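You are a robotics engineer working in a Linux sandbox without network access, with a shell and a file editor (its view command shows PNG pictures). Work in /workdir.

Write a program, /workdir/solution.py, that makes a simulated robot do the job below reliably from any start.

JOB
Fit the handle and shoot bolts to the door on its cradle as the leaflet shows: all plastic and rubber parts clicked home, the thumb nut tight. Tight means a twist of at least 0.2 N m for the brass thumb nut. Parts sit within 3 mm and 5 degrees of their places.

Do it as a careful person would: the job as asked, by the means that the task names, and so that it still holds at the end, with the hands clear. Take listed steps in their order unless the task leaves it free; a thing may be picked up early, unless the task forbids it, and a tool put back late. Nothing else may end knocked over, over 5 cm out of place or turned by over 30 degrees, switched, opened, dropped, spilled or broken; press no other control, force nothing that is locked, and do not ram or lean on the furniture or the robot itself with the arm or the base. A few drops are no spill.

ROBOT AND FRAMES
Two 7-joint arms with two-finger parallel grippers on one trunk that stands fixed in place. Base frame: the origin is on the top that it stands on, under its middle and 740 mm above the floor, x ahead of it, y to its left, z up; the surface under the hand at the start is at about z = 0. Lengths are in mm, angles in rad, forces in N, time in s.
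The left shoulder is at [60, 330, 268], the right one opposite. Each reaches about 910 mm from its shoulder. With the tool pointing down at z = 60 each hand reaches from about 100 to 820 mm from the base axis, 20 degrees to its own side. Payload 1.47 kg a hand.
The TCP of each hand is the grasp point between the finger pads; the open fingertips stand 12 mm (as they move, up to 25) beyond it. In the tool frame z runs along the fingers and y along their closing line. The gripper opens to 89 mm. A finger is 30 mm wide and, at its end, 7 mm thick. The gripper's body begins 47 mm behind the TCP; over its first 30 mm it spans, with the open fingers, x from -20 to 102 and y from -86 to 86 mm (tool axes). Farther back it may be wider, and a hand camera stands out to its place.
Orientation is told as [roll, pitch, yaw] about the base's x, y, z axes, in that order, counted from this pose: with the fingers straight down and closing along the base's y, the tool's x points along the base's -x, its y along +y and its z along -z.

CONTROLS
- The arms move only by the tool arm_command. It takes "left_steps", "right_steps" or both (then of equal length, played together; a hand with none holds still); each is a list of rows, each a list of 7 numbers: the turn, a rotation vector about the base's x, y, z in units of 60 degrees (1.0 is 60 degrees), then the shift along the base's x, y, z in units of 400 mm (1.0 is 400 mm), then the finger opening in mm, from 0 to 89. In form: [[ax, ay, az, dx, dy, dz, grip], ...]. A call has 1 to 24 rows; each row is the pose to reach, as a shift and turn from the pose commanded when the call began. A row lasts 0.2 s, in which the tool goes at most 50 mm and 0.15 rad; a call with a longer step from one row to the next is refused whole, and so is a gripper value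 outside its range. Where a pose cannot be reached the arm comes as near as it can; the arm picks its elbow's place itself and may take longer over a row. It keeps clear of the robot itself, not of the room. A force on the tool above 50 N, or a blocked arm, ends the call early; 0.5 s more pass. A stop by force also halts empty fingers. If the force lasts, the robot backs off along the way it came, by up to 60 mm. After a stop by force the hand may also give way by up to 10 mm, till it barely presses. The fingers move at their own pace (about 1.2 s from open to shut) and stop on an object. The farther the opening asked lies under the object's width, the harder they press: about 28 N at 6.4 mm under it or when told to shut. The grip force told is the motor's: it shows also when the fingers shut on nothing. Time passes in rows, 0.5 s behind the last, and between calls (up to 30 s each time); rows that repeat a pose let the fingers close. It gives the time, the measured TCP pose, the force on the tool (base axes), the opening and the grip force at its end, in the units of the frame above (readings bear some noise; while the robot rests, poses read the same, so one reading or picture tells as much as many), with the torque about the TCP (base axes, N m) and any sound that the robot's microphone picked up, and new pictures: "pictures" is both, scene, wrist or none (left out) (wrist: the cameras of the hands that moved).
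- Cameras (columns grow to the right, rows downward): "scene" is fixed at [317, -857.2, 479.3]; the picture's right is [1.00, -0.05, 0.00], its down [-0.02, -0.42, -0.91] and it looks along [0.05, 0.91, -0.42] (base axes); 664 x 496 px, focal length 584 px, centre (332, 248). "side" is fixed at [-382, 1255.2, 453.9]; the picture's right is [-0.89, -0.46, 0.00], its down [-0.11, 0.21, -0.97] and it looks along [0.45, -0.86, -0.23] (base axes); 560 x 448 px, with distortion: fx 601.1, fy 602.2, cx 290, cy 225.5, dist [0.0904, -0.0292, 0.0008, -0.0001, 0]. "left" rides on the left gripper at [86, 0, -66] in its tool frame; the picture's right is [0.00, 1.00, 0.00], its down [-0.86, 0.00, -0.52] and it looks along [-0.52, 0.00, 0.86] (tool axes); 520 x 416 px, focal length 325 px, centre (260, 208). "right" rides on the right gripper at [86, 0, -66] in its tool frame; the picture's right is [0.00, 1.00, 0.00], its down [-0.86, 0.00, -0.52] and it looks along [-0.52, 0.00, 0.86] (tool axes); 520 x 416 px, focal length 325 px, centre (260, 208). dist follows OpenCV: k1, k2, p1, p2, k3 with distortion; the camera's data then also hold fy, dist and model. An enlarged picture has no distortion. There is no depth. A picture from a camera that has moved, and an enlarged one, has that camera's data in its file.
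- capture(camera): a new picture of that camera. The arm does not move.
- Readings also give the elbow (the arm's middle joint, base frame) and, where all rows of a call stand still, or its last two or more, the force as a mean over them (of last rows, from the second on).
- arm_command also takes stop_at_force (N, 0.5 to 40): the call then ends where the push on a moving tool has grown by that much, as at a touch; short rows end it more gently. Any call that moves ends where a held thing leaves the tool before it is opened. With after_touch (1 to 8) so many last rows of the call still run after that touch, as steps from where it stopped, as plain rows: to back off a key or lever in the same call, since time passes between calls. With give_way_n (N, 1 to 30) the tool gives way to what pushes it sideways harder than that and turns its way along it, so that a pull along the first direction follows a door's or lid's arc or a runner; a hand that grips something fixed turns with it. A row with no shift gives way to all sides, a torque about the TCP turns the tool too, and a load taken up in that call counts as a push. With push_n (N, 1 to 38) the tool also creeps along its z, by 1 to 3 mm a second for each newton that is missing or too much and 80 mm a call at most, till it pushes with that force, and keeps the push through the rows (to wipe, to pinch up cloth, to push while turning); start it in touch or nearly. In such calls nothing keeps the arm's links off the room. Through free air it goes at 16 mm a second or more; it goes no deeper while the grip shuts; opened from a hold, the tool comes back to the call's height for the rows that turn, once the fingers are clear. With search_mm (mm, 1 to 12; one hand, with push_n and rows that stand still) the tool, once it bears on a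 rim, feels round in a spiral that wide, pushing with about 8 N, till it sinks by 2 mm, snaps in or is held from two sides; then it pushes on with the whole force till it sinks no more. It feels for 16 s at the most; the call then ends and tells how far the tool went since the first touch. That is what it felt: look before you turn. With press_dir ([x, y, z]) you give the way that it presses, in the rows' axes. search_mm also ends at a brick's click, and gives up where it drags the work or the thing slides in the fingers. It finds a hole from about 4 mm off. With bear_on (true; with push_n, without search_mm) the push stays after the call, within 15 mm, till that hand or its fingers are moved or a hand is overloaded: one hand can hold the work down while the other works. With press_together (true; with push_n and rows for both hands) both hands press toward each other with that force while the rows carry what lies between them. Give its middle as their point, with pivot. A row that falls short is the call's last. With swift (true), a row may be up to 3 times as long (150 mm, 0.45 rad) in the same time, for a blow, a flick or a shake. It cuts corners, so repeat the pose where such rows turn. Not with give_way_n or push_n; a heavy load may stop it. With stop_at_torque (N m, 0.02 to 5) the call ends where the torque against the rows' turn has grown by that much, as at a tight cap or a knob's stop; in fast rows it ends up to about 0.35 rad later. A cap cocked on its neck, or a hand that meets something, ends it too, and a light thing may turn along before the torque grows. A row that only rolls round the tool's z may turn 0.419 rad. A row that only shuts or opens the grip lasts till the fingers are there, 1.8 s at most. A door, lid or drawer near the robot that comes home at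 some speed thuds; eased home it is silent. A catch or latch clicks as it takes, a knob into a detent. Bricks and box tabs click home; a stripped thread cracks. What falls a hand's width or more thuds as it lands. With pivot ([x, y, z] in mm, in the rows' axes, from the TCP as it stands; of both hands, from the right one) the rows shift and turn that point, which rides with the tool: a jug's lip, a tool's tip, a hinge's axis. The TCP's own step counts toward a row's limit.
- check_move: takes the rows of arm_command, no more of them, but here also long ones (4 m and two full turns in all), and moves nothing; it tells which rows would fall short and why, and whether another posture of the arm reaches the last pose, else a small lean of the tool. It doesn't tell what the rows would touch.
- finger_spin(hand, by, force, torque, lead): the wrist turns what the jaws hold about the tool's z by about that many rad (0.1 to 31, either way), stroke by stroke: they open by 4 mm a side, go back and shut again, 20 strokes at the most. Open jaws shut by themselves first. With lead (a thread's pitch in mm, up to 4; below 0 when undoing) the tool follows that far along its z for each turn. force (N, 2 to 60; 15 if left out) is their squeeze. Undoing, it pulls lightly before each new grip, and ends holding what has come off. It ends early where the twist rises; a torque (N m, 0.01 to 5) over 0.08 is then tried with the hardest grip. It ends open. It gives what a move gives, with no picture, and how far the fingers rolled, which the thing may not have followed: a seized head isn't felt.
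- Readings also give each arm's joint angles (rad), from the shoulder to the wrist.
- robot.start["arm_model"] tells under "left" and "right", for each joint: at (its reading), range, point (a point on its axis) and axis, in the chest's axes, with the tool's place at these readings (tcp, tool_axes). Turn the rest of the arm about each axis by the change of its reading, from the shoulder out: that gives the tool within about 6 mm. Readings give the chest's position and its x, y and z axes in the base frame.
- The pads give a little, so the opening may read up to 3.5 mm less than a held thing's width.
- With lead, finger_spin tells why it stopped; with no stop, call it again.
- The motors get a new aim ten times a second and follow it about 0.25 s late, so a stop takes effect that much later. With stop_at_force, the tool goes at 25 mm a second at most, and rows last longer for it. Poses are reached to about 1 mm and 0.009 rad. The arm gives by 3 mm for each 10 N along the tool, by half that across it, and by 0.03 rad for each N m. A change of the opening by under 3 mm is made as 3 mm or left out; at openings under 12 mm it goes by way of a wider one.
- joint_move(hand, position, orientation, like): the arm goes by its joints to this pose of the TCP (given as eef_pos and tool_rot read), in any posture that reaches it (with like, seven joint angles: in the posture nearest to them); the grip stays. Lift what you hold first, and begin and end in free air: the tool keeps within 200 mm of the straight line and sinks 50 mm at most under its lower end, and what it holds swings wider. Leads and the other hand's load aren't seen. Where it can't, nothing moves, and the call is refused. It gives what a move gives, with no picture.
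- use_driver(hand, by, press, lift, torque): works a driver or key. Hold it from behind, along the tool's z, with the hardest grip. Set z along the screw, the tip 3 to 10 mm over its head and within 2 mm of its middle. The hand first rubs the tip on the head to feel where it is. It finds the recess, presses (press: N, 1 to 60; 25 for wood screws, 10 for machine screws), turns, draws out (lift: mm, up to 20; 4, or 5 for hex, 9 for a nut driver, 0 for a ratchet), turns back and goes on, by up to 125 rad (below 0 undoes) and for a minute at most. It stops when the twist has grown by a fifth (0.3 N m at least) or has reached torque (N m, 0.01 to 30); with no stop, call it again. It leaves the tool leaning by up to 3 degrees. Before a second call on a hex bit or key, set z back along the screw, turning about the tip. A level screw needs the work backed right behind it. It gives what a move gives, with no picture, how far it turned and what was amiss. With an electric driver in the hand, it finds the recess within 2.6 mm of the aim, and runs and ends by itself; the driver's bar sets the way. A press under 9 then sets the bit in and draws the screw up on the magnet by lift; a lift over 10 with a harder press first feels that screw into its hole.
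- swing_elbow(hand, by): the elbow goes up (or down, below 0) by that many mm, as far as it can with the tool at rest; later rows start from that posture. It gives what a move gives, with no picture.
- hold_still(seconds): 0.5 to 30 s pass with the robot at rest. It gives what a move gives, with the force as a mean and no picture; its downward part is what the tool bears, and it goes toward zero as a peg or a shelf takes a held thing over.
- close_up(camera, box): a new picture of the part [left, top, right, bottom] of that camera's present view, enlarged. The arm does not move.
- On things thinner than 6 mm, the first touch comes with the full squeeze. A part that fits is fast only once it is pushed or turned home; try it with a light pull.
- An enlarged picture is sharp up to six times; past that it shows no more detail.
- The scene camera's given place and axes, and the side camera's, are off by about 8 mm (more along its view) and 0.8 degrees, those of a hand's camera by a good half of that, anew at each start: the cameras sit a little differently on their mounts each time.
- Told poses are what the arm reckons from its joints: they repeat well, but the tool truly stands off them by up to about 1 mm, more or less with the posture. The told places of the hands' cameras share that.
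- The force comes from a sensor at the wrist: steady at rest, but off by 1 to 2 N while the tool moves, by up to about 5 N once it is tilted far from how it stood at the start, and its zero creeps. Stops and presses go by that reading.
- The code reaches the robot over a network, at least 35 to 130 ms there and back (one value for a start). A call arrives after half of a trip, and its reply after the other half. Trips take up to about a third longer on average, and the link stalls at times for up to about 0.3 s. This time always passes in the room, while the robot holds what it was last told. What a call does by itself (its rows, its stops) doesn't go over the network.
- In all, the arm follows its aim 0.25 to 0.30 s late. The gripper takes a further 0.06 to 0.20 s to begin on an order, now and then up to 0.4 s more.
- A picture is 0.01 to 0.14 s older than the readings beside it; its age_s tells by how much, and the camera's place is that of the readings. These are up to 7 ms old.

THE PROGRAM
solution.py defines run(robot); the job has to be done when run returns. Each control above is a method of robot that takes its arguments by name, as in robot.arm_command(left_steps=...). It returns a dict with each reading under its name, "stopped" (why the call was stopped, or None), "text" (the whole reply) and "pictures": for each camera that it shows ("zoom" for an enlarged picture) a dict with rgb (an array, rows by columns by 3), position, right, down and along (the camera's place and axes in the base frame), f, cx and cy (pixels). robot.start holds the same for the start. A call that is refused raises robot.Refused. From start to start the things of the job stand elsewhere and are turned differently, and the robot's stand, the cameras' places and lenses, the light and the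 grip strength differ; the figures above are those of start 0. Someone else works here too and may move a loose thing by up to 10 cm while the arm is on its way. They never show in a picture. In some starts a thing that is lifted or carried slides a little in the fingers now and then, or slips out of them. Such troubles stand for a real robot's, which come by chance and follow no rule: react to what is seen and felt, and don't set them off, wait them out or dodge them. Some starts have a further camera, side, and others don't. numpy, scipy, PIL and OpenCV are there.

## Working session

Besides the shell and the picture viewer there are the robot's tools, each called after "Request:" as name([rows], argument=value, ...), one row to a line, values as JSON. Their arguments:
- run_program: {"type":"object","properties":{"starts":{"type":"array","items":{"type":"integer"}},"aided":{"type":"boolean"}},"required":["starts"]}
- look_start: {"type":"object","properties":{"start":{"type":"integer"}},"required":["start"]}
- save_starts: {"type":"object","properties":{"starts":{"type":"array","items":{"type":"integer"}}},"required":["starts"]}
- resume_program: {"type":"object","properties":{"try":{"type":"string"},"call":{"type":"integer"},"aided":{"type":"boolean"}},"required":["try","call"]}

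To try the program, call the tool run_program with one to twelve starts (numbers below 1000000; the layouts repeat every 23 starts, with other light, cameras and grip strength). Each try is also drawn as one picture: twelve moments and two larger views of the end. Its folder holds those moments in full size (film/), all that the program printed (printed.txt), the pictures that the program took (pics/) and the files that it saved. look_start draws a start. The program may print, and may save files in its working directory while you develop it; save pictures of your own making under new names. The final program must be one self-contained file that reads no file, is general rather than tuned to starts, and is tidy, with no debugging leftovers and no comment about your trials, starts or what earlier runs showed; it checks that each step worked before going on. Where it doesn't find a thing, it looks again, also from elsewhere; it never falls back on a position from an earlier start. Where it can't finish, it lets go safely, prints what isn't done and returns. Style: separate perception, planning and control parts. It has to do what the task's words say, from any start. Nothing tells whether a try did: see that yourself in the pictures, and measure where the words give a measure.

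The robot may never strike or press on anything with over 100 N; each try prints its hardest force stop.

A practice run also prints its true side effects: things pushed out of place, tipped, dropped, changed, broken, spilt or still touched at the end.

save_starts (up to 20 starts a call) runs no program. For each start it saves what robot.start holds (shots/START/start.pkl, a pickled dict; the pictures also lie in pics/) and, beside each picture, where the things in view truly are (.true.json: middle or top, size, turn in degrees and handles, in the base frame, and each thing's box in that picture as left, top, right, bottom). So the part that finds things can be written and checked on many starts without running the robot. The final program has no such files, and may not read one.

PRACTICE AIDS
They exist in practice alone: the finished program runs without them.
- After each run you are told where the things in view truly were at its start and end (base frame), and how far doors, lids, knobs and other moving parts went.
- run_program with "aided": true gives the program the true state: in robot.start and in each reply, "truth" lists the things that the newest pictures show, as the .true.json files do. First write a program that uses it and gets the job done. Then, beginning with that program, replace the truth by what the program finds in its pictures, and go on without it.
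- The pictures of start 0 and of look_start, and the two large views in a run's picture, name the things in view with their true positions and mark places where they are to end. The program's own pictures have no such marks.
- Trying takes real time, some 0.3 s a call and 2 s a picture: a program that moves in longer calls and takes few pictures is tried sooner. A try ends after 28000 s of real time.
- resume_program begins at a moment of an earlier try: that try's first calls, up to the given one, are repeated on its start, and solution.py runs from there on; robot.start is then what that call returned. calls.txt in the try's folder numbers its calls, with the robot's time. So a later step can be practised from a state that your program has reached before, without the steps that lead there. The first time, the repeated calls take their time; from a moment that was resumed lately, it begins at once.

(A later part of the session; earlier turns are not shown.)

```bash
cd /workdir && cat src/45_planner.py src/40_kinematics.py
```

```text
class Relief:
    """The height of the things over a stretch of the bench, with the things swollen by three margins."""

    def __init__(self, solids, low, high, cell, margins):
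        self.low, self.cell = np.array(low, float), cell
        heights = np.zeros(np.ceil((high - self.low) / cell).astype(int), np.float32)
        for planes, corners in solids.bodies:
            first = np.maximum((corners.min(axis=0)[:2] - margins[0] - self.low) // cell, 0).astype(int)
            last = np.minimum((corners.max(axis=0)[:2] + margins[0] - self.low) // cell + 2, heights.shape).astype(int)
            if np.all(last > first):
                x, y = np.mgrid[first[0]:last[0], first[1]:last[1]] * cell + self.low[:, None, None]
                patch = heights[first[0]:last[0], first[1]:last[1]]
                np.maximum(patch, body_top(planes, x, y, margins[0]), out=patch)
        sizes = [2 * round((margin - margins[0]) / cell) + 1 for margin in margins]
        self.heights = np.dstack([cv2.dilate(heights, cv2.getStructuringElement(cv2.MORPH_ELLIPSE, (size, size)))
                                  for size in sizes])

    def room(self, points):
        """For each row of points, how far the lowest stays above the things, at each margin."""
        points = points.astype(np.float32)
        rows, columns = ((points[..., k] - np.float32(self.low[k])) / np.float32(self.cell) for k in (0, 1))
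        heights = cv2.remap(self.heights, columns, rows, cv2.INTER_NEAREST)
        return np.stack([(points[..., 2] - heights[..., k]).min(axis=1) for k in range(3)], axis=1)

    def room_at(self, tools, probes):
        """The same for probe points that ride with each of some tool poses."""
        probes = np.c_[probes, np.ones(len(probes))].T.astype(np.float32)
        batches = np.array_split(np.asarray(tools, np.float32)[:, :3], len(tools) // 300 + 1)
        return np.vstack([self.room((batch.reshape(-1, 4) @ probes).reshape(len(batch), 3, -1).swapaxes(1, 2))
                          for batch in batches])


@functools.lru_cache(None)
def probes_of(gap, sweep):
    """Probe points on the fingers, and on the rest of the hand."""
    boxes = finger_boxes(gap, sweep)
    return box_probes(boxes[:8], 3.4), box_probes(boxes[8:] + HAND_BOXES, 15.0)


Holds = namedtuple("Holds", "poses widths costs leaders")
Holds.__doc__ = "Tool poses in a part's frame; leaders names for each a hold that is turned the same way."
Berth = namedtuple("Berth", "pose release care anchor")
Berth.__doc__ = """A place for a part: how far above it the fingers may let go, the cost of a leaning tool,
and the thing with the hole or pin that takes the part, if any."""
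Options = namedtuple("Options", "keys tools parts joints costs")
Options.__doc__ = "The holds that work at a berth; a key numbers the hand and the hold."
Grip = namedtuple("Grip", "hand tool part width opening room berth")
Grip.__doc__ = "Poses of the tool and of the part, the part's width, the opening and the room under the fingers."


TILTS = (0, 10, 18, 25, 35, 45, 55, 65, 72, 80)  # in degrees, about the closing line


@functools.lru_cache(None)
def holds_of(kind):
    """All the ways in which the pads can cover enough of a pinch of this kind of part."""
    body = np.vstack([kind.shape.points, kind.shape.solids.corners])
    offsets = np.array([(across, 0, depth) for across in range(-12, 13, 2) for depth in range(-4, 9)])
    poses, widths, costs, leaders = [], [], [], []
    for pinch in kind.pinches:
        side, tip = np.cross(Z, pinch.axis), fingertip(pinch.width)
        face = np.array([a * pinch.half_length * side + b * pinch.half_height * Z
                         for a in np.linspace(-1, 1, 9) for b in np.linspace(-1, 1, 13)])
        for tilt, flip in itertools.product(np.radians([a + b for a in range(0, 360, 90) for b in TILTS]), (1, -1) if kind.folds == 1 else (1,)):
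            z = -np.cos(tilt) * Z - np.sin(tilt) * side
            R = np.c_[np.cross(flip * pinch.axis, z), flip * pinch.axis, z]
            pads, rest = (points @ R - offsets[:, None] for points in (face, body - pinch.middle))
            # the pads end a little short of the fingertips
            share = ((np.abs(pads[..., 0]) < 14.5) * np.clip(-pads[..., 2] / 2.5 - 0.3, 0, 1)).mean(axis=1)
            in_way = (np.abs(rest[..., 1]) > pinch.width / 2 + 0.3) & (np.abs(rest[..., 0]) < 17) & (rest[..., 2] < 1)
            good = np.flatnonzero((share > 0.2) & ~(in_way | (rest[..., 2] < -55)).any(axis=1))
            if len(good):
                leaders += [len(poses) + len(good) // 2] * len(good)
            for k in good:
                poses.append(pose(R, pinch.middle + R @ (offsets[k] - tip * Z)))
                hidden = max(-inverse(poses[-1])[0, 3] - 25, 0)  # the seat should lie on the camera's side
                widths.append(pinch.width)
                costs.append(4 * (1 - share[k]) ** 2 + 0.04 * abs(offsets[k, 0]) + 0.04 * abs(offsets[k, 2] - 4)
                             + 0.3 * hidden)
    return Holds(*map(np.array, (poses, widths, costs, leaders)))


def tool_down(position, yaw, pitch=0.0):
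    return pose(turn(yaw * Z) @ turn(pitch * Y) @ TOOL_DOWN, position)


class Planner:
    """Plans for the bench as it is known now, leaving out the things that are being worked on."""

    REGRIP = 4.0  # the cost of setting a part down on its way

    def __init__(self, bench, hands, without=(), failed=()):
        self.bench, self.hands, self.failed = bench, hands, failed
        self.solids = bench.solids(without)
        self.coarse = Relief(self.solids, (-200, -1300), (950, 1300), 4.0, (6, 12, 22))
        self._fine = {}

    def fine(self, point):
        key = tuple(np.round(point[:2] / 20))
        if key not in self._fine:
            self._fine[key] = Relief(self.solids, 20 * np.array(key) - 90, 20 * np.array(key) + 90, 0.5, (0.7, 2, 4.5))
        return self._fine[key]

    def postures(self, hand, tools):
        """Joint angles for tool poses, with a cost that is infinite where the arm can't go."""
        joints, room = hand.kinematics.solve(tools)
        clear = self.coarse.room(hand.kinematics.forearm(joints))[:, 0] > 0
        across = hand.kinematics.passing(joints, self.hands[1 - hand.side].kinematics.shoulder)
        cost = 8 * np.maximum(0.3 - room, 0) + np.maximum(380 - across, 0) / 50 + 0.5 * hand.parked
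        for failed_hand, tool in self.failed:
            alike = (np.linalg.norm(tools[:, :3, 3] - tool[:3, 3], axis=1) < 70) & (failed_hand is hand)
            cost += 5.0 * (alike & ((tools[:, :3, :3] * tool[:3, :3]).sum(axis=(1, 2)) > 2.75))
        return joints, np.where((room > 0.04) & clear & (across > 205), cost, np.inf)

    def crowding(self, tools, width, sweep):
        """The cost of how near the hand comes to other things at each pose; infinite where it would touch."""
        fingers, body = probes_of(width, sweep)
        room = self.fine(np.median(tools[:, :3, 3], axis=0)).room_at(tools, fingers)
        costs = 1.2 * np.maximum(1.5 - room[:, 0], 0) + (room[:, 1:] < 0.3) @ (2.0, 0.7)
        costs[room[:, 0] < 0.3] = np.inf
        free = np.isfinite(costs)
        if free.any():
            room = self.coarse.room_at(tools[free], body)
            costs[free] += np.where(room[:, 0] > 3, (room[:, 1:] < (6, 12)) @ (1.5, 0.4), np.inf)
        return costs

    def options(self, kind, holds, berth, placing):
        """The holds that work for picking a part from a berth, or for placing it there."""
        parts = np.array([berth.pose @ face @ twin for face in kind.faces for twin in kind.twins])
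        parts[:, 2, 3] += placing * berth.release
        leaders, group = np.unique(holds.leaders, return_inverse=True)
        led = parts[:, None] @ holds.poses[leaders]
        lean, slope = np.arccos(np.clip(-led[..., 2, 2], -1, 1)), np.abs(led[..., 2, 1])
        usable = (lean < 1.16) & (slope < (0.12 if placing else 0.6))
        joints, reach = np.zeros((2, *usable.shape, 7)), np.full((2, *usable.shape), np.inf)
        for side, hand in enumerate(self.hands if usable.any() else ()):
            joints[side][usable], reach[side][usable] = self.postures(hand, led[usable])
        reach += (berth.care if placing else 1.5) * lean ** 2 + 6 * slope + 0.5 * np.maximum(-led[..., 2, 0], 0)
        reach += 0.3 * berth.release * (placing and berth.anchor is None)
        variant, hold = np.nonzero(np.isfinite(reach).any(axis=0)[:, group])
        tools, costs = parts[variant] @ holds.poses[hold], np.zeros(len(hold))
        for width in np.unique(holds.widths[hold]):
            rows = holds.widths[hold] == width
            costs[rows] = self.crowding(tools[rows], width, 5 if placing else 7)
        costs = costs + reach[:, variant, group[hold]]
        side, row = np.nonzero(np.isfinite(costs))
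        return Options(side * len(holds.poses) + hold[row], tools[row], parts[variant[row]],
                       joints[side, variant[row], group[hold[row]]], costs[side, row])

    def _grip(self, holds, options, row, berth, sweeps):
        side, hold = divmod(options.keys[row], len(holds.poses))
        tool, width = options.tools[row], holds.widths[hold]
        rooms = [self.fine(tool[:3, 3]).room_at([tool], probes_of(width, sweep)[0])[0] for sweep in sweeps]
        sweep = max([s for s, room in zip(sweeps, rooms) if room[1] > 0.3], default=sweeps[0])
        return Grip(self.hands[side], tool, options.parts[row], width, width + sweep, rooms[0][0], berth)

    def route(self, part, goals, stops=()):
        """The first pick and placement on the cheapest way of a part to one of the goals, by way of any stops.

        Gives its cost too, which is infinite where there is no way.
        """
        kind, holds, here = part.kind, holds_of(part.kind), Berth(part.pose, 0, 0, None)
        styles = np.tile(holds.costs, 2)

        def cheapest(options):
            costs = np.full(len(styles), np.inf)
            np.minimum.at(costs, options.keys, options.costs)
            return costs

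        pick = self.options(kind, holds, here, False)
        if not len(pick.keys):
            return np.inf, None, None
        berths = [*goals, *stops]
        places = [self.options(kind, holds, berth, True) for berth in berths]
        arrivals = np.array([cheapest(place) for place in places])
        departures = [cheapest(self.options(kind, holds, stop, False)) + styles + self.REGRIP for stop in stops]
        onward = np.r_[np.zeros(len(goals)), np.full(len(stops), np.inf)]
        for _ in range(3):
            remainder = (arrivals + onward[:, None]).min(axis=0)
            onward[len(goals):] = [(departure + remainder).min() for departure in departures]
        totals = arrivals + onward[:, None] + cheapest(pick) + styles
        best = (np.inf, None, None, None)
        for index, key in zip(*np.unravel_index(np.argsort(totals, axis=None)[:200], totals.shape)):
            if totals[index, key] >= best[0]:
                break
            place, hand = places[index], self.hands[key // len(holds.poses)]
            first, second = np.flatnonzero(pick.keys == key), np.flatnonzero(place.keys == key)
            travel = (np.abs(pick.joints[first] - hand.joints).max(axis=1)[:, None]
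                      + np.abs(pick.joints[first, None] - place.joints[second]).max(axis=2))
            costs = pick.costs[first, None] + place.costs[second] + 0.15 * travel + onward[index] + styles[key]
            a, b = np.unravel_index(costs.argmin(), costs.shape)
            best = min(best, (costs[a, b], index, first[a], second[b]), key=lambda choice: choice[0])
        cost, index, first, second = best
        if index is None:
            return np.inf, None, None
        return (cost, self._grip(holds, pick, first, here, (7, 11, 16)),
                self._grip(holds, places[index], second, berths[index], (5, 9)))

    def placement(self, hand, kind, held, width, berths):
        """The best way to place a part as the hand now holds it, or None."""
        holds = Holds(np.array([inverse(held)]), np.array([width]), np.zeros(1), np.zeros(1, int))
        choices = []
        for berth in berths:
            options = self.options(kind, holds, berth, True)
            costs = options.costs + 0.3 * np.abs(options.joints - hand.joints).max(axis=1, initial=0)
            choices += [(costs[row], options, row, berth) for row in np.flatnonzero(options.keys == hand.side)]
        if not choices:
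            return None
        return self._grip(holds, *min(choices, key=lambda choice: choice[0])[1:], (5, 9))

    def stands(self, kind):
        """The free places on the kit board where a part can stand upright."""
        places = {GUIDE: GUIDE_STANDS, BUFFER: BUFFER_STANDS}.get(kind, []) if self.bench.board else []
        poses = [self.bench.board.pose @ at(x, y, BOARD_TOP) for x, y in places]
        free = [T for T in poses if self.coarse.room_at([T], kind.shape.points * (1, 1, 0))[0, 1] > -1]
        return [Berth(T, 4.0, 2.0, self.bench.board) for T in free]

    def spots(self, kind, near, releases=(1.0, 6.0)):
        """Berths on free stretches of the bench: near a point, and where both arms reach."""
        heights = self.coarse.heights[..., 0]
        rows, columns = np.mgrid[:heights.shape[0]:3, :heights.shape[1]:3].reshape(2, -1)
        points = np.c_[self.coarse.low + self.coarse.cell * np.c_[rows, columns], heights[rows, columns]]
        offsets = points[:, 1] - self.bench.cradle.pose[1, 3]
        inside = (points[:, 0] > 110) & (points[:, 0] < 620) & (offsets > -510) & (offsets < 400)
        free = np.full(len(points), -kind.radius)
        for level in (0, BOARD_TOP):
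            bare = (np.abs(heights - level) < 0.5).astype(np.uint8)
            free += cv2.distanceTransform(bare, cv2.DIST_L2, 5)[rows, columns] * self.coarse.cell
        points, free = points[inside & (free > 12)], free[inside & (free > 12)]
        if not len(points):
            return []
        reaches = np.array([np.linalg.norm((points - hand.kinematics.shoulder)[:, :2], axis=1) for hand in self.hands])
        strain = np.maximum(np.abs(reaches - 430) - 130, 0) / 25
        costs = np.maximum(70 - free, 0) / 8 + 2 * (points[:, 2] > 0) + np.linalg.norm(points - near, axis=1) / 300
        chosen = {int(np.argmin(costs + share)) for share in (strain.min(axis=0), strain.max(axis=0))}
        return [Berth(shifted(T, points[k]), release, 1.5, None)
                for k in chosen for release in releases for T in kind.spun(kind.rests[0], PI / 3)]

    def touch(self, point, gap, sweep, leans):
        """The best hand and pose for bringing the fingertips, at a gap, down on a point; or None."""
        tools, costs = [], []
        for yaw, lean in itertools.product(np.arange(24) * PI / 12, leans):
            for across in [12 * np.sign(-lean)] if lean else (0, -4, 4) if len(leans) > 1 else (0,):
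                tools.append(tool_down(point, yaw, lean) @ at(across, 0, -fingertip(gap)))
                costs.append(30 * lean ** 2 + 0.1 * abs(across))
        tools = np.array(tools)
        return self._best(self.hands, tools, costs + self.crowding(tools, gap, sweep))

    def _best(self, hands, tools, costs):
        choices = []
        for hand in hands:
            joints, reach = self.postures(hand, tools)
            totals = costs + reach + 0.3 * np.abs(joints - hand.joints).max(axis=1)
            choices.append((totals.min(), hand, tools[totals.argmin()]))
        cost, hand, tool = min(choices, key=lambda choice: choice[0])
        return (hand, tool) if np.isfinite(cost) else None

    def viewpoint(self, hands, point, reach, pitch, radius=0.0, unlike=(), heading=None):
        """The best hand and pose for seeing a point from so far off, from another side than some views."""
        targets = point + radius * np.array([X, -X, Y, -Y, 0 * Z]) + 3 * Z
        others = self.solids.near(point, reach)
        tools, costs = [], []
        for yaw, lean, scale in itertools.product(np.arange(24) * PI / 12, (0.55, 0.25, -0.05, -0.35), (1, 1.3)):
            camera = tool_down((0, 0, 0), yaw, lean) @ hands[0].mount
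            eye = point - scale * reach * camera[:3, 2]
            tools.append(tool_down(eye - camera[:3, 3], yaw, lean))
            alike = sum(max(0.6 - angle(eye - point, view.eye - point), 0) for view in unlike)
            hidden = others.hide(targets, eye).mean() if radius else 0
            astray = 0 if heading is None else abs(wrap(yaw - heading))
            costs.append(3 * abs(lean - pitch) + 5 * (scale - 1) + 12 * alike + 6 * hidden + 1.2 * astray)
        tools = np.array(tools)
        room = self.coarse.room_at(tools, self._outline(89.0))[:, 2]
        return self._best(hands, tools, np.where(room > 25, costs, np.inf))

    def parking(self, hand):
        """A pose out of the other arm's way."""
        tools = np.array([tool_down((210, 2 * hand.kinematics.shoulder[1], 330), yaw) for yaw in np.arange(24) * PI / 12])
        return self._best([hand], tools, 0.0)[1]

    @staticmethod
    def _outline(gap):
        return box_probes(finger_boxes(gap) + HAND_BOXES, 25.0)

    def way(self, hand, target, load=None):
        """A free way to a pose: straight moves out, joint angles across, and straight moves in."""
        probes = np.vstack([self._outline(hand.gap)] + ([] if load is None else [load]))

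        def gates(T):
            """Poses to swing from or to: their cost, the corner on the way, the pose, its joints and the room."""
            outward = (T[:3, 3] - hand.kinematics.shoulder) * (1, 1, 0)
            sideways = (0 * X, 110 * X, unit(outward) * np.clip(400 - np.linalg.norm(outward), -180, 120))
            legs = [[shifted(T, lift * Z + share * step) for share in np.linspace(0, 1, 8)]
                    for lift in (0, 30, 65, 110, 170, 250) for step in sideways]
            joints, reach = hand.kinematics.solve([leg[k] for leg in legs for k in (0, -1)])
            rooms = [self.coarse.room_at(leg, probes)[:, 0].min() + 10 if distance(leg[0], leg[-1]) else np.inf
                     for leg in legs]
            return [(distance(T, leg[0]) + 1.5 * distance(leg[0], leg[-1]), leg[0], leg[-1], q, room)
                    for leg, q, r, room in zip(legs, joints[1::2], np.minimum(reach[::2], reach[1::2]), rooms)
                    if r > 0 or distance(T, leg[-1]) < 1]

        choices = []
        outs = [gate if gate[0] else (*gate[:3], hand.joints, gate[4]) for gate in gates(hand.pose)]
        for out, into in sorted(itertools.product(outs, gates(target)), key=lambda pair: pair[0][0] + pair[1][0]):
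            joints = np.linspace(out[3], into[3], int(np.abs(into[3] - out[3]).max() / 0.06) + 2)
            swing = self.coarse.room_at(hand.kinematics.chain(joints)[0], probes)[:, 1:].mean(axis=1).min()
            least = min(out[4], into[4], swing, self.coarse.room(hand.kinematics.forearm(joints))[:, 0].min() + 18)
            choices.append((least, (out[1:3], joints, (into[2], into[1], target))))
            if least >= 18:
                break
        least, way = max(choices, key=lambda choice: choice[0])
        return way if least > 10 else None

    def door_grips(self, door, seat):
        """Tool poses in the door's frame for carrying it by opposite places of its wall, one for each hand."""
        places = [((x, 179.15), 0.0, abs(x) / 30) for x in (0, -25, 25)]
        places += [((x, y), PI / 2, 1.0) for x in (-64.15, 64.15) for y in (140, 120)]
        choices = []
        for (x, y), yaw, cost in places:
            grips = {}
            for hand, side in zip(self.hands, (1, -1)):
                turns = list(itertools.product((0, PI), np.radians(range(-30, 31, 10))))
                holds = np.array([tool_down((side * x, side * y, 5 + 14 * abs(np.sin(lean))), yaw + flip, lean)
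                                  @ at(z=-fingertip(2)) for flip, lean in turns])
                costs = 6 * np.square(turns)[:, 1] + sum(self.crowding(T @ holds, 2.0, 16) for T in (door, seat))
                (first, a), (second, b), (_, c) = (self.postures(hand, T @ holds)
                                                   for T in (door, seat, shifted(door, 110 * Z)))
                costs += a + b + c + np.where(np.abs(first - second).max(axis=1) < 2.5, 0, np.inf)
                grips[hand], cost = holds[costs.argmin()], cost + costs.min()
            choices.append((cost, grips))
        cost, grips = min(choices, key=lambda choice: choice[0])
        return grips if np.isfinite(cost) else None


# ======================================================================================
# Planning
# ======================================================================================

class Kinematics:
    """One arm's joints. Postures keep the elbow up: the third joint stays at zero."""

    SOLVED = [0, 1, 3, 4, 5, 6]

    def __init__(self, model, chest):
        self.zero = np.array(model["at"])
        self.limits = np.array(model["range"])
        self.points = apply(chest, model["point"])
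        self.axes = unit(np.array(model["axis"]) @ chest[:3, :3].T)
        self.tool = chest @ pose(Rotation.from_matrix(np.array(model["tool_axes"]).T).as_matrix(), model["tcp"])
        self.shoulder = self.points[0]

    def chain(self, joints):
        """Tool poses, and the points and axes of the joints, for rows of joint angles."""
        joints = np.atleast_2d(joints)
        R, p = np.tile(np.eye(3), (len(joints), 1, 1)), np.zeros((len(joints), 3))
        points, axes = [], []
        for point, axis, a in zip(self.points, self.axes, (joints - self.zero).T):
            points.append(R @ point + p)
            axes.append(R @ axis)
            K = np.cross(np.eye(3), axis)
            R = R @ (np.eye(3) + np.sin(a)[:, None, None] * K + (1 - np.cos(a))[:, None, None] * (K @ K))
            p = points[-1] - R @ point
        tools = np.tile(np.eye(4), (len(joints), 1, 1))
        tools[:, :3, :3], tools[:, :3, 3] = R @ self.tool[:3, :3], R @ self.tool[:3, 3] + p
        return tools, np.stack(points, axis=1), np.stack(axes, axis=1)

    def solve(self, targets):
        """Joint angles for tool poses, and how far each posture keeps from the arm's limits.

        That room is in rad; it is below zero where the pose is out of reach.
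        """
        targets = np.reshape(targets, (-1, 4, 4))
        joints = np.tile([0.0, 0.0, 0.0, 2.0, 0.0, 1.2, 0.0], (len(targets), 1))
        wrist = targets[:, :3, 3] - 247 * targets[:, :3, 2] - self.shoulder
        joints[:, 0] = np.arctan2(wrist[:, 1], wrist[:, 0]) * np.sign(self.axes[0, 2])
        tools, _, axes = self.chain(joints)
        twist = Rotation.from_matrix(targets[:, :3, :3] @ tools[:, :3, :3].transpose(0, 2, 1)).as_quat()
        joints[:, 6] = 2 * np.arctan2((twist[:, :3] * axes[:, 6]).sum(axis=1), twist[:, 3])
        for _ in range(16):
            tools, points, axes = self.chain(joints)
            error = np.c_[turn_vector(targets[:, :3, :3] @ tools[:, :3, :3].transpose(0, 2, 1)),
                          (targets[:, :3, 3] - tools[:, :3, 3]) / 300]
            if np.abs(error).max() < 1e-3:
                break
            J = np.concatenate([axes, np.cross(axes, tools[:, None, :3, 3] - points) / 300], axis=2)[:, self.SOLVED]
            step = np.linalg.solve(J @ J.transpose(0, 2, 1) + 1e-3 * np.eye(6), J @ error[..., None])[..., 0]
            joints[:, self.SOLVED] += step / np.maximum(np.abs(step).max(axis=1, keepdims=True) / 0.5, 1)
        joints[:, [0, 4, 6]] = wrap(joints[:, [0, 4, 6]])
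        room = np.minimum(joints - self.limits[:, 0], self.limits[:, 1] - joints) * (1, 1, 1, 2, 1, 1, 1)
        room = np.minimum.reduce([room.min(axis=1), joints[:, 5] - 0.15, joints[:, 3] - 0.6])
        return joints, np.where(np.abs(error).max(axis=1) < 3e-3, room, -1.0)

    def passing(self, joints, column):
        """How near the arm comes to an upright column, for rows of joint angles."""
        arm, column = (self.chain(joints)[1][:, 4] - self.shoulder)[:, :2], (column - self.shoulder)[:2]
        share = np.clip(arm @ column / np.square(arm).sum(axis=1), 0, 1)
        return np.linalg.norm(share[:, None] * arm - column, axis=1)

    def forearm(self, joints):
        """Points on the underside of the forearm and the wrist, for rows of joint angles."""
        points = self.chain(joints)[1]
        line = points[:, 4, None] + (points[:, 3] - points[:, 4])[:, None] * np.array([[0], [0.3], [0.6]])
        hull = np.array([(0, 0, -62), (60, 0, -30), (-60, 0, -30), (0, 60, -30), (0, -60, -30)])
        return (line[:, :, None] + hull).reshape(len(points), -1, 3)
```

```bash
cd /workdir && cat src/60_control.py src/35_bench.py
```

```text
# ======================================================================================
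# Control
# ======================================================================================

class Trouble(Exception):
    """A step did not go as planned."""


class Rig:
    """The robot, with its newest readings."""

    def __init__(self, robot):
        self.robot, self.readings = robot, robot.start
        self.hands = [Hand(self, side, name) for side, name in enumerate(("left", "right"))]
        self.clicked = False

    def call(self, control, **arguments):
        try:
            self.readings = getattr(self.robot, control)(**arguments)
        except self.robot.Refused as refusal:
            raise Trouble(f"{control} was refused: {refusal}") from None
        self.clicked |= any(word in str(self.readings.get("heard")) for word in ("snap", "click"))
        return self.readings

    def play(self, paths, **options):
        """Runs rows that take each hand through its poses; tells why they were stopped."""
        steps = {hand.name + "_steps": hand.rows(path) for hand, path in paths.items()}
        return self.call("arm_command", **steps, **options)["stopped"]

    def move(self, targets, stride=45.0, rest=0, **options):
        """Takes hands straight to their targets, by so many mm a row, and rests for some rows."""
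        steps = {hand: difference(target, hand.pose) for hand, target in targets.items()}
        count = int(np.ceil(max(max(np.linalg.norm(s[:3]) / 0.14, np.linalg.norm(s[3:]) / stride, 1)
                                for s in steps.values())))
        calls = int(np.ceil(count / (24 - rest)))
        count = int(np.ceil(count / calls))
        shares = np.minimum(np.arange(1, count + rest + 1) / count, 1) / calls
        for _ in range(calls):
            paths = {hand: [moved(hand.pose, step * share) for share in shares] for hand, step in steps.items()}
            stopped = self.play(paths, **options)
            if stopped:
                return stopped
        return None


class Hand:
    """One arm with its gripper and its camera."""

    def __init__(self, rig, side, name):
        self.rig, self.side, self.name = rig, side, name
        start = rig.readings
        chest = pose(np.array(start["chest axes"]).T, start["chest position"])
        self.kinematics = Kinematics(start["arm_model"][name], chest)
        self.opening = min(self.gap, 89.0)
        self.lens = View(start["pictures"][name], name)
        self.mount = inverse(self.pose) @ self.lens.told
        self.correction = np.eye(4)
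        self.parked = False

    def _reading(self, key):
        return self.rig.readings[f"{self.name}_{key}"]

    @property
    def pose(self):
        return pose(Rotation.from_euler("xyz", self._reading("tool_rot")).as_matrix() @ TOOL_DOWN,
                    self._reading("eef_pos"))

    @property
    def joints(self):
        return np.array(self._reading("joint angles"))

    @property
    def gap(self):
        return self._reading("finger_gap")

    @property
    def force(self):
        return np.array(self._reading("force"))

    @property
    def twist(self):
        return float(self.pose[:3, 2] @ self._reading("wrist_torque"))

    def rows(self, path):
        scale = np.repeat([PI / 3, 400.0], 3)
        return [[*map(float, difference(T, self.pose) / scale), float(self.opening)] for T in path]

    def move(self, target, **options):
        return self.rig.move({self: target}, **options)

    def reach(self, target, **options):
        """A straight move that has to arrive."""
        if distance(self.pose, target) > 1.5:
            stopped = self.move(target, **options)
            if distance(self.pose, target) > 3:
                raise Trouble(f"the {self.name} hand did not get there: {stopped}")

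    def rise(self, height):
        return self.move(shifted(self.pose, height * Z), stride=30)

    def jaws(self, opening):
        if abs(opening - self.opening) > 2:
            self.opening = opening
            self.rig.play({self: [self.pose]})

    def bear_down(self, rows, **options):
        """Pushes straight down for some rows."""
        return self.rig.play({self: [self.pose] * rows}, press_dir=[0, 0, -1], **options)

    def _swing(self, target, joints):
        orientation = Rotation.from_matrix(target[:3, :3] @ TOOL_DOWN).as_euler("xyz")
        stopped = self.rig.call("joint_move", hand=self.name, position=target[:3, 3].tolist(),
                                orientation=orientation.tolist(), like=joints.tolist())["stopped"]
        if stopped:
            raise Trouble(f"the {self.name} arm was stopped: {stopped}")

    def follow(self, outward, joints, inward):
        """Takes a planned way. Where the arm won't go by its joints, the tool is led along the same path."""
        self.parked = False
        for T in outward:
            self.reach(T)
        tools = [*self.kinematics.chain(joints)[0][:-1], inward[0]]
        span = np.abs(joints[-1] - joints[0])
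        ends = np.linspace(0, len(joints) - 1, int(max(span[0] / 1.1, span[4] / 1.6)) + 2).round().astype(int)
        for first, last in zip(ends, ends[1:]):
            try:
                self._swing(tools[last], joints[last])
            except Trouble:
                if distance(self.pose, tools[first]) > 20:
                    raise
                for k in [*range(first + 5, last, 5), last]:
                    self.move(tools[k])
        for T in inward:
            self.reach(T)

    def _close_up(self, corner, size):
        box = [*map(float, corner), *map(float, np.minimum(corner + size, self.lens.size))]
        return self.rig.robot.close_up(camera=self.name, box=box)["pictures"]["zoom"]

    def _view(self, picture):
        return View(picture, self.name, self.correction, finger_solids(self.gap).placed(self.pose))

    def look(self, point, width):
        """An enlarged view that shows so many mm around a point."""
        self.lens.pose = self.pose @ self.mount @ self.correction
        size = self.lens.size * np.clip(width / self.lens.pixel_size(point) / self.lens.size[1], 1 / 6, 1)
        corner = np.clip(self.lens.project(point) - size / 2, 0, self.lens.size - size)
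        return self._view(self._close_up(corner, size))

    def overview(self):
        """The camera's whole view, put together from four enlarged tiles of matched brightness."""
        size = self.lens.size / 2
        pictures = [self._close_up(size * corner, size) for corner in ((0, 0), (1, 0), (0, 1), (1, 1))]
        a, b, c, d = (picture["rgb"].astype(np.float32) + 1 for picture in pictures)
        b *= np.median(a[:, -1] / b[:, 0], axis=0)
        c *= np.median(a[-1] / c[0], axis=0)
        d *= np.median(b[-1] / d[0], axis=0)
        return self._view(dict(pictures[0], rgb=np.vstack([np.hstack([a, b]), np.hstack([c, d])])))


FLAT = (0.001, 0.001, 0.05, 6, 6, 0.5)
RESTING = (0.015, 0.015, 0.2, 3, 3, 0.2)
FREE = (0.3, 0.3, 0.3, 4, 4, 4)


def tones(colours):
    """Redness, yellowness and lightness, on scales that don't depend on the exposure."""
    red, green, blue = np.moveaxis(np.log(colours + 5.0), -1, 0)
    return np.stack([red - green, green - blue, np.log(colours.mean(axis=-1) + 5)], axis=-1)


def outline_share(kind, T, view, others=None):
    """The share of a part's outline along which a view shows its colour inside and another outside."""
    points, tangents = edges_in_sight(kind.shape, T, view, others)
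    step = unit(np.cross(tangents, points - view.eye)) * max(1.0, 2.3 * view.pixel_size(T[:3, 3]))
    body = kind.shape.solids.placed(T)
    ahead, behind = (body.hide(2 * (points + k * step) - view.eye, view.eye) for k in (1, -1))
    rim = ahead != behind
    if rim.sum() < 6:
        return 0.0
    inward = np.where(ahead[rim, None], step[rim], -step[rim])
    inside, outside = (tones(view.colours(points[rim] + k * inward)) for k in (1, -1))
    distinct = np.linalg.norm(inside - outside, axis=1) > 0.13
    inside[:, 2] -= outside[:, 2]
    return float(np.mean(distinct & np.all((inside > kind.colour.low) & (inside < kind.colour.high), axis=1)))


def blobs(kind, view, count):
    """Pixels where something of a part's size and colour stands out from its ground, the clearest first."""
    cell = kind.radius / 6
    small, free = view.shrunk(min(view.pixel_size(view.on_level(view.size / 2, 10)[0]) / cell, 1.0))
    ground = cv2.medianBlur(np.clip(small, 0, 255).astype(np.uint8), 25)
    tone = tones(cv2.GaussianBlur(small, (0, 0), 1.6))
    tone[..., 2] -= tones(ground)[..., 2]
    fits = np.all((tone > np.subtract(kind.colour.low, 0.08)) & (tone < np.add(kind.colour.high, 0.08)), axis=2)
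    tone[..., :2] -= tones(ground)[..., :2]
    response = np.maximum(tone @ kind.colour.contrast, 0).astype(np.float32) * fits
    response = (cv2.GaussianBlur(response, (0, 0), 2.0) - cv2.GaussianBlur(response, (0, 0), 6.0)) * free
    rows, columns = np.nonzero((response > 0.07) & (response == cv2.dilate(response, np.ones((9, 9)))))
    order = np.argsort(-response[rows, columns])[:count]
    return (np.c_[columns, rows][order] + 0.5) * view.size / small.shape[1::-1] - 0.5


def best_fit(shape, poses, views, slack, reaches, others=None):
    fits = [fit(shape, T, views, slack, reaches, others) for T in poses]
    return max(fits, key=lambda f: f.score * f.seen / (f.seen + 25), default=Fit(np.eye(4), 0.0, 0))


def find_flat(shape, views, centre, half_x, half_y, yaws, others=None, cell=3.0):
    """Looks in a region of the bench for a thing that stands flat."""
    poses = []
    for view in views:
        shifts = grid((0, 0, 0), half_x, half_y, cell)
        shifts = shifts[view.covers(shifts + centre, -100)]
        if len(shifts):
            poses += search(shape, [at(*centre, yaw) for yaw in yaws], view, shifts, cell, 2)
    return best_fit(shape, poses, views, FLAT, (2 * cell, cell, 1.5, 0.8), others)


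def find_door(view, centre, half_x, half_y):
    """Looks for the door around a point, allowing for a camera that sits off its told place."""
    guesses = [at(*centre, yaw) for yaw in np.arange(-4, 5) * 0.05]
    poses = search(DOOR, guesses, view, grid((0, 0, 0), half_x, half_y, 4.0), 4.0, 2)
    return best_fit(DOOR, poses, [view], (0.03, 0.03, 0.05, 8, 8, 15), (8, 5, 3, 1.5, 0.8))


def guesses_at(kind, rests, view, pixel, ground):
    """Poses of a part whose middle shows at a pixel, for each way to lie on the ground."""
    step = min(0.26, 5 / kind.radius)
    placed = [(T, view.on_level(pixel, ground + apply(T, kind.middle)[2])[0]) for T in rests]
    return [shifted(spun, (x, y, ground)) for T, (x, y, _) in placed for spun in kind.spun(T, step)]


def merit(kind, T, views, others):
    """How well the views that show a place bear out a part there, by its edges and by its colour."""
    marks, others = [(0.0, 1e-3)], others.near(apply(T, kind.middle), kind.radius + 100)
    for view in views:
        if view.covers(apply(T, kind.middle)):
            poses = search(kind.shape, [T], view, grid((0, 0, 0), 7, 7, 1.0), 1.0, 1)
            found = best_fit(kind.shape, poses, [view], RESTING, (1.5,), others)
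            marks.append((found.score * outline_share(kind, found.pose, view, others), found.seen))
    marks, weights = np.transpose(marks)
    return float(np.average(marks, weights=weights))


def pose_from_one(kind, hint, view, others):
    """The pose of a part that lies in a usual way near a hinted pose, from a close view."""
    cell, poses = max(kind.radius / 40, 0.7), [hint]
    pixel, shifts = view.project(apply(hint, kind.middle)), grid((0, 0, 0), 18 * cell, 18 * cell, cell)
    levels, counts = np.unique(others.level_under(apply(hint, kind.shape.points) + 8 * Z).round(), return_counts=True)
    for ground in levels[np.argsort(-counts)[:3]]:
        poses += search(kind.shape, guesses_at(kind, kind.rests, view, pixel, ground), view, shifts, cell, 3)
    return best_fit(kind.shape, poses, [view], RESTING, (3, 1.5, 0.8, 0.4), others)


def pose_from_two(kind, hints, views, others):
    """The pose of a part that lies in any way near the first of some hinted poses, from two close views."""
    point, cell = apply(hints[0], kind.middle), max(kind.radius / 30, 0.7)
    tilts = np.radians((0, 6, 12, 20) if kind is BOLT else np.arange(0, 181, 22.5))
    rests = [kind.lying(tilt, azimuth) for tilt in tilts for azimuth in (
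        np.arange(0, 2 * PI / kind.folds, 0.45 / max(np.sin(tilt), 0.05)) if kind.folds else [PI / 2])]
    guesses = [shifted(T, point - apply(T, kind.middle))
               for rest in rests for T in kind.spun(rest, min(0.26, 7 / kind.radius))]
    poses = list(hints)
    for first, second in (views, views[::-1]):
        ray = unit(point - first.eye)
        along = (np.arange(-25, 26)[:, None, None] * cell * ray + grid((0, 0, 0), cell, cell, cell)).reshape(-1, 3)
        for T in search(kind.shape, guesses, first, grid((0, 0, 0), 12 * cell, 12 * cell, cell), cell, 6):
            poses += search(kind.shape, [T], second, along, cell, 1)
    return best_fit(kind.shape, poses, views, FREE, (4 * cell, 2.5 * cell, 1.5 * cell, 0.5), others)


def pose_in_hand(kind, T, tool, view):
    """The pose of a held part that was gripped at T, but may have slid between the fingers."""
    axes, reaches = tool[:3, :3], (2, 1, 0.5)
    firm = fit(kind.shape, T, [view], (0.015, 0.03, 0.015, 1, 0.6, 0.4), reaches, axes=axes)
    if firm.score > 0.6 and kind.misfit(firm.pose, T) < 1.5:
        return firm
    pads = at(*apply(tool, (0, 0, 18)))
    guesses = [pads @ pose(turn(a * axes[:, 1])) @ inverse(pads) @ T for a in np.arange(-8, 9) * 0.08]
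    shifts = grid((0, 0, 0), 14, 14, 0.7)[:, [0, 2, 1]] @ axes.T
    fits = [fit(kind.shape, guess, [view], (0.02, 0.1, 0.02, 3, 0.6, 3), reaches, axes=axes)
            for guess in [firm.pose] + search(kind.shape, guesses, view, shifts, 0.7, 4)]
    slid = max(fits, key=lambda f: f.score * np.sqrt(f.seen))
    return slid if slid.score * np.sqrt(slid.seen) > 1.12 * firm.score * np.sqrt(firm.seen) else firm


def seat_as_seen(seat, anchor, views, others):
    """A seat, shifted to where the views show the thing that it belongs to."""
    found = fit(anchor.shape, anchor.pose, views, (0.002, 0.002, 0.01 if anchor.kind is None else 0.03, 1.5, 1.5, 0.3),
                (3, 1.5, 0.8, 0.4), others)
    shift = (found.pose @ inverse(anchor.pose) @ seat - seat)[:3, 3] * (1, 1, 0)
    return shifted(seat, shift) if found.score > 0.25 and found.seen > 20 and np.linalg.norm(shift) < 5 else seat


class Thing:
    """A shape at a pose. A part has a kind, and is loose till it is fitted."""

    def __init__(self, shape, T, kind=None, score=1.0):
        self.shape, self.pose, self.kind, self.score = shape, T, kind, score
        self.loose = kind is not None
        self.views = []  # close views that show the part where it is now
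        self.failures = 0

    @property
    def middle(self):
        return apply(self.pose, self.kind.middle if self.kind else (0, 0, 0))

    @property
    def solids(self):
        return self.shape.solids.placed(self.pose)


class Bench:
    """What is known of the things on the bench."""

    def __init__(self):
        self.things, self.dismissed = [], []
        self.door = self.cradle = self.board = None
        self.foreign = robot_room() + unexplored_room()

    def add(self, *arguments):
        self.things.append(Thing(*arguments))
        return self.things[-1]

    def fitted(self, kind):
        return [t for t in self.things if t.kind is kind and not t.loose]

    def sightings(self, kind):
        """The loose parts of a kind that may be there, the surest first."""
        return sorted((t for t in self.things if t.kind is kind and t.loose), key=lambda t: -t.score)

    def loose(self, kinds=KINDS):
        """The surest sightings, as many of each kind as are still to be fitted."""
        return [t for kind in kinds for t in self.sightings(kind)[:kind.count - len(self.fitted(kind))]]

    def solids(self, without=(), loose=True):
        things = [t for t in self.things if not t.loose] + (self.loose() if loose else [])
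        return Solids(body for t in things if t not in without for body in t.solids.bodies) + self.foreign

    def in_work_place(self, points):
        """Which points lie on this job's stretch of the bench, clear of the things that aren't part of it."""
        offsets = points[:, 1] - self.cradle.pose[1, 3]
        clear = self.foreign.clearance(points * (1, 1, 0) + 10 * Z) > 4
        return clear & (offsets > -610) & (offsets < 520) & (points[:, 0] > -40)

    def dismiss(self, part):
        self.things.remove(part)
        self.dismissed.append(part)

    def _rivals(self, kind, middle):
        """The sightings that can't be true if a part of this kind has its middle there."""
        return [t for t in self.things if t.kind and (t.kind is kind or max(kind.radius, t.kind.radius) < 35)
                and np.linalg.norm(t.middle - middle) < 0.6 * min(kind.radius + t.kind.radius, 50)]

    def drop_doubles(self, part):
        doubles = [t for t in self._rivals(part.kind, part.middle) if t.loose and t is not part and t.score < 0.5]
        doubles += [t for t in self.sightings(part.kind) if t is not part and np.linalg.norm(t.middle - part.middle) < 8]
        self.things = [t for t in self.things if t not in doubles]

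    def _on_mark(self, point):
        """Whether a label or a hole lies there that can pass for a part."""
        marks = [apply(self.cradle.pose, (59, y, 0)) for y in range(-24, 25, 12)]
        marks += [apply(self.door.pose, (SPINDLE_X, 0, 0))]
        marks += [apply(self.board.pose, (30, 54, 0))] if self.board else []
        return any(np.linalg.norm((mark - point)[:2]) < 13 for mark in marks)

    def note(self, kind, T, views, others):
        """Takes a sighting of a part, unless something surer is known to be there."""
        middle = apply(T, kind.middle)
        usual = abs(T[2, 2] - kind.rests[0][2, 2]) < 0.2
        doubts = sum(t.kind is kind and np.linalg.norm(t.middle - middle) < 15 for t in self.dismissed)
        score = merit(kind, T, views, others) * (1.0 if usual else 0.75) * 0.5 ** (doubts + self._on_mark(middle))
        rivals = self._rivals(kind, middle)
        if score > 0.17 and all(t.loose and t.score < score for t in rivals):
            self.things = [t for t in self.things if t not in rivals]
            self.add(kind.shape, T, kind, score)

    def find_fixtures(self, views):
        """Finds the things that stand still around the cradle."""
        x, y, _ = self.cradle.pose[:3, 3]
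        self.foreign = robot_room()
        square, others = (-0.05, 0, 0.05), self.solids()
        for centre, half_y in (((570, y - 40, 0), 200), ((540, y + 800, 0), 250)):
            found = find_flat(LEAFLET, views, centre, 90, half_y, np.arange(-3, 4) * 0.04, cell=4.0)
            if found.score > 0.3:
                self.foreign += LEAFLET.solids.placed(found.pose)
            else:
                self.foreign += LEAFLET.solids.placed(at(530, centre[1]))
        found = find_flat(OTHER_KIT, views, (x + 30, y + 600, 0), 120, 170, square)
        if found.score > 0.35:
            self.foreign += other_kit_room().placed(found.pose)
        found = find_flat(BOARD, views, (x + 20, y - 320, 0), 100, 120, square, others)
        if found.score > 0.3:
            self.board = self.add(BOARD, found.pose)
        found = find_flat(RACK, views, (330, y + 310, 0), 230, 120, np.arange(-12, 13) * 0.05, others)
        if found.score > 0.3:
            self.add(RACK, found.pose)

    def _blob_poses(self, kind, view, fixed):
        """Poses of a small part that may explain the spots of its colour in a view."""
        raised, tried = fixed.placed(at(z=6)), 0
        for pixel in blobs(kind, view, 60):
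            point = raised.first_hit(view.on_level(pixel, 6), view.eye)
            known = [t for t in self.things if t.kind and t.score > 0.55
                     and np.linalg.norm(view.project(t.middle) - pixel) * view.pixel_size(t.middle) < 11]
            if known or not self.in_work_place(point)[0] or tried >= kind.count + 7:
                continue
            tried, cell = tried + 1, max(view.pixel_size(point[0]), 0.9)
            near = fixed.near(point[0], 110)
            guesses = guesses_at(kind, kind.rests, view, pixel, near.level_under(point[0]))
            poses = search(kind.shape, guesses, view, grid((0, 0, 0), kind.radius / 2, kind.radius / 2, cell), cell, 3)
            yield best_fit(kind.shape, poses, [view], RESTING, (2.5, 1.2), near)

    def _edge_poses(self, kind, view, fixed, levels, rests):
        """Poses of a part that match the edges anywhere in a view."""
        cell = float(np.clip(kind.radius / 10, 1.2, 3.0))
        corners = view.on_level(view.size * np.array([(0.5, 0.5), (0, 0), (1, 1)]), 0)
        half = min(np.linalg.norm(corners[1:] - corners[0], axis=1).max(), 450)
        coarse = grid(corners[0], half, half, 5 * cell)
        coarse = coarse[self.in_work_place(coarse)]
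        ground = fixed.level_under(coarse + 90 * Z)
        for level in levels:
            shifts = coarse[(np.abs(ground - level) < 13) & view.covers(coarse + level * Z, 5)] - corners[0]
            shifts = (shifts[:, None] + grid((0, 0, 0), 2 * cell, 2 * cell, cell)).reshape(-1, 3)
            guesses = [shifted(T, corners[0] + level * Z)
                       for rest in rests for T in kind.spun(rest, 2 * cell / kind.radius)]
            for T in search(kind.shape, guesses, view, shifts, cell, 2 * kind.count + 2) if len(shifts) else ():
                yield fit(kind.shape, T, [view], (0.02, 0.02, 0.1, 6, 6, 0.5), (2 * cell, cell, 1.2), fixed)

    def scan(self, views, kinds, thorough=False):
        """Notes the loose parts of these kinds that the views show."""
        fixed = self.solids(loose=False)
        for rack in [t for t in self.things if t.shape is RACK and BOLT in kinds]:
            for y in (-23, 23):
                poses = [rack.pose @ at(0, y, 17.1, yaw) @ at(-BOLT.middle[0]) for yaw in (0, PI)]
                self.note(BOLT, best_fit(BOLT.shape, poses, views, FLAT, (5, 3, 1.5, 0.8)).pose, views, fixed)
        for kind, view in itertools.product(kinds, views):
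            wanting = len([t for t in self.loose([kind]) if t.score > 0.4]) + len(self.fitted(kind)) < kind.count
            fits = [self._blob_poses(kind, view, fixed)] if kind in SMALL_KINDS else []
            if wanting and thorough:
                levels = (0, 17, CRADLE_TOP + 20) if kind is BOLT else (0, BOARD_TOP, CRADLE_TOP + 2)
                fits.append(self._edge_poses(kind, view, fixed, levels, kind.rests))
            elif wanting and not fits:
                fits.append(self._edge_poses(kind, view, fixed, (17 if kind is BOLT else 0,), kind.rests[:1]))
            for found in itertools.chain(*fits):
                if found.score > 0.3 and found.seen > 25:
                    self.note(kind, found.pose, views, fixed)
```

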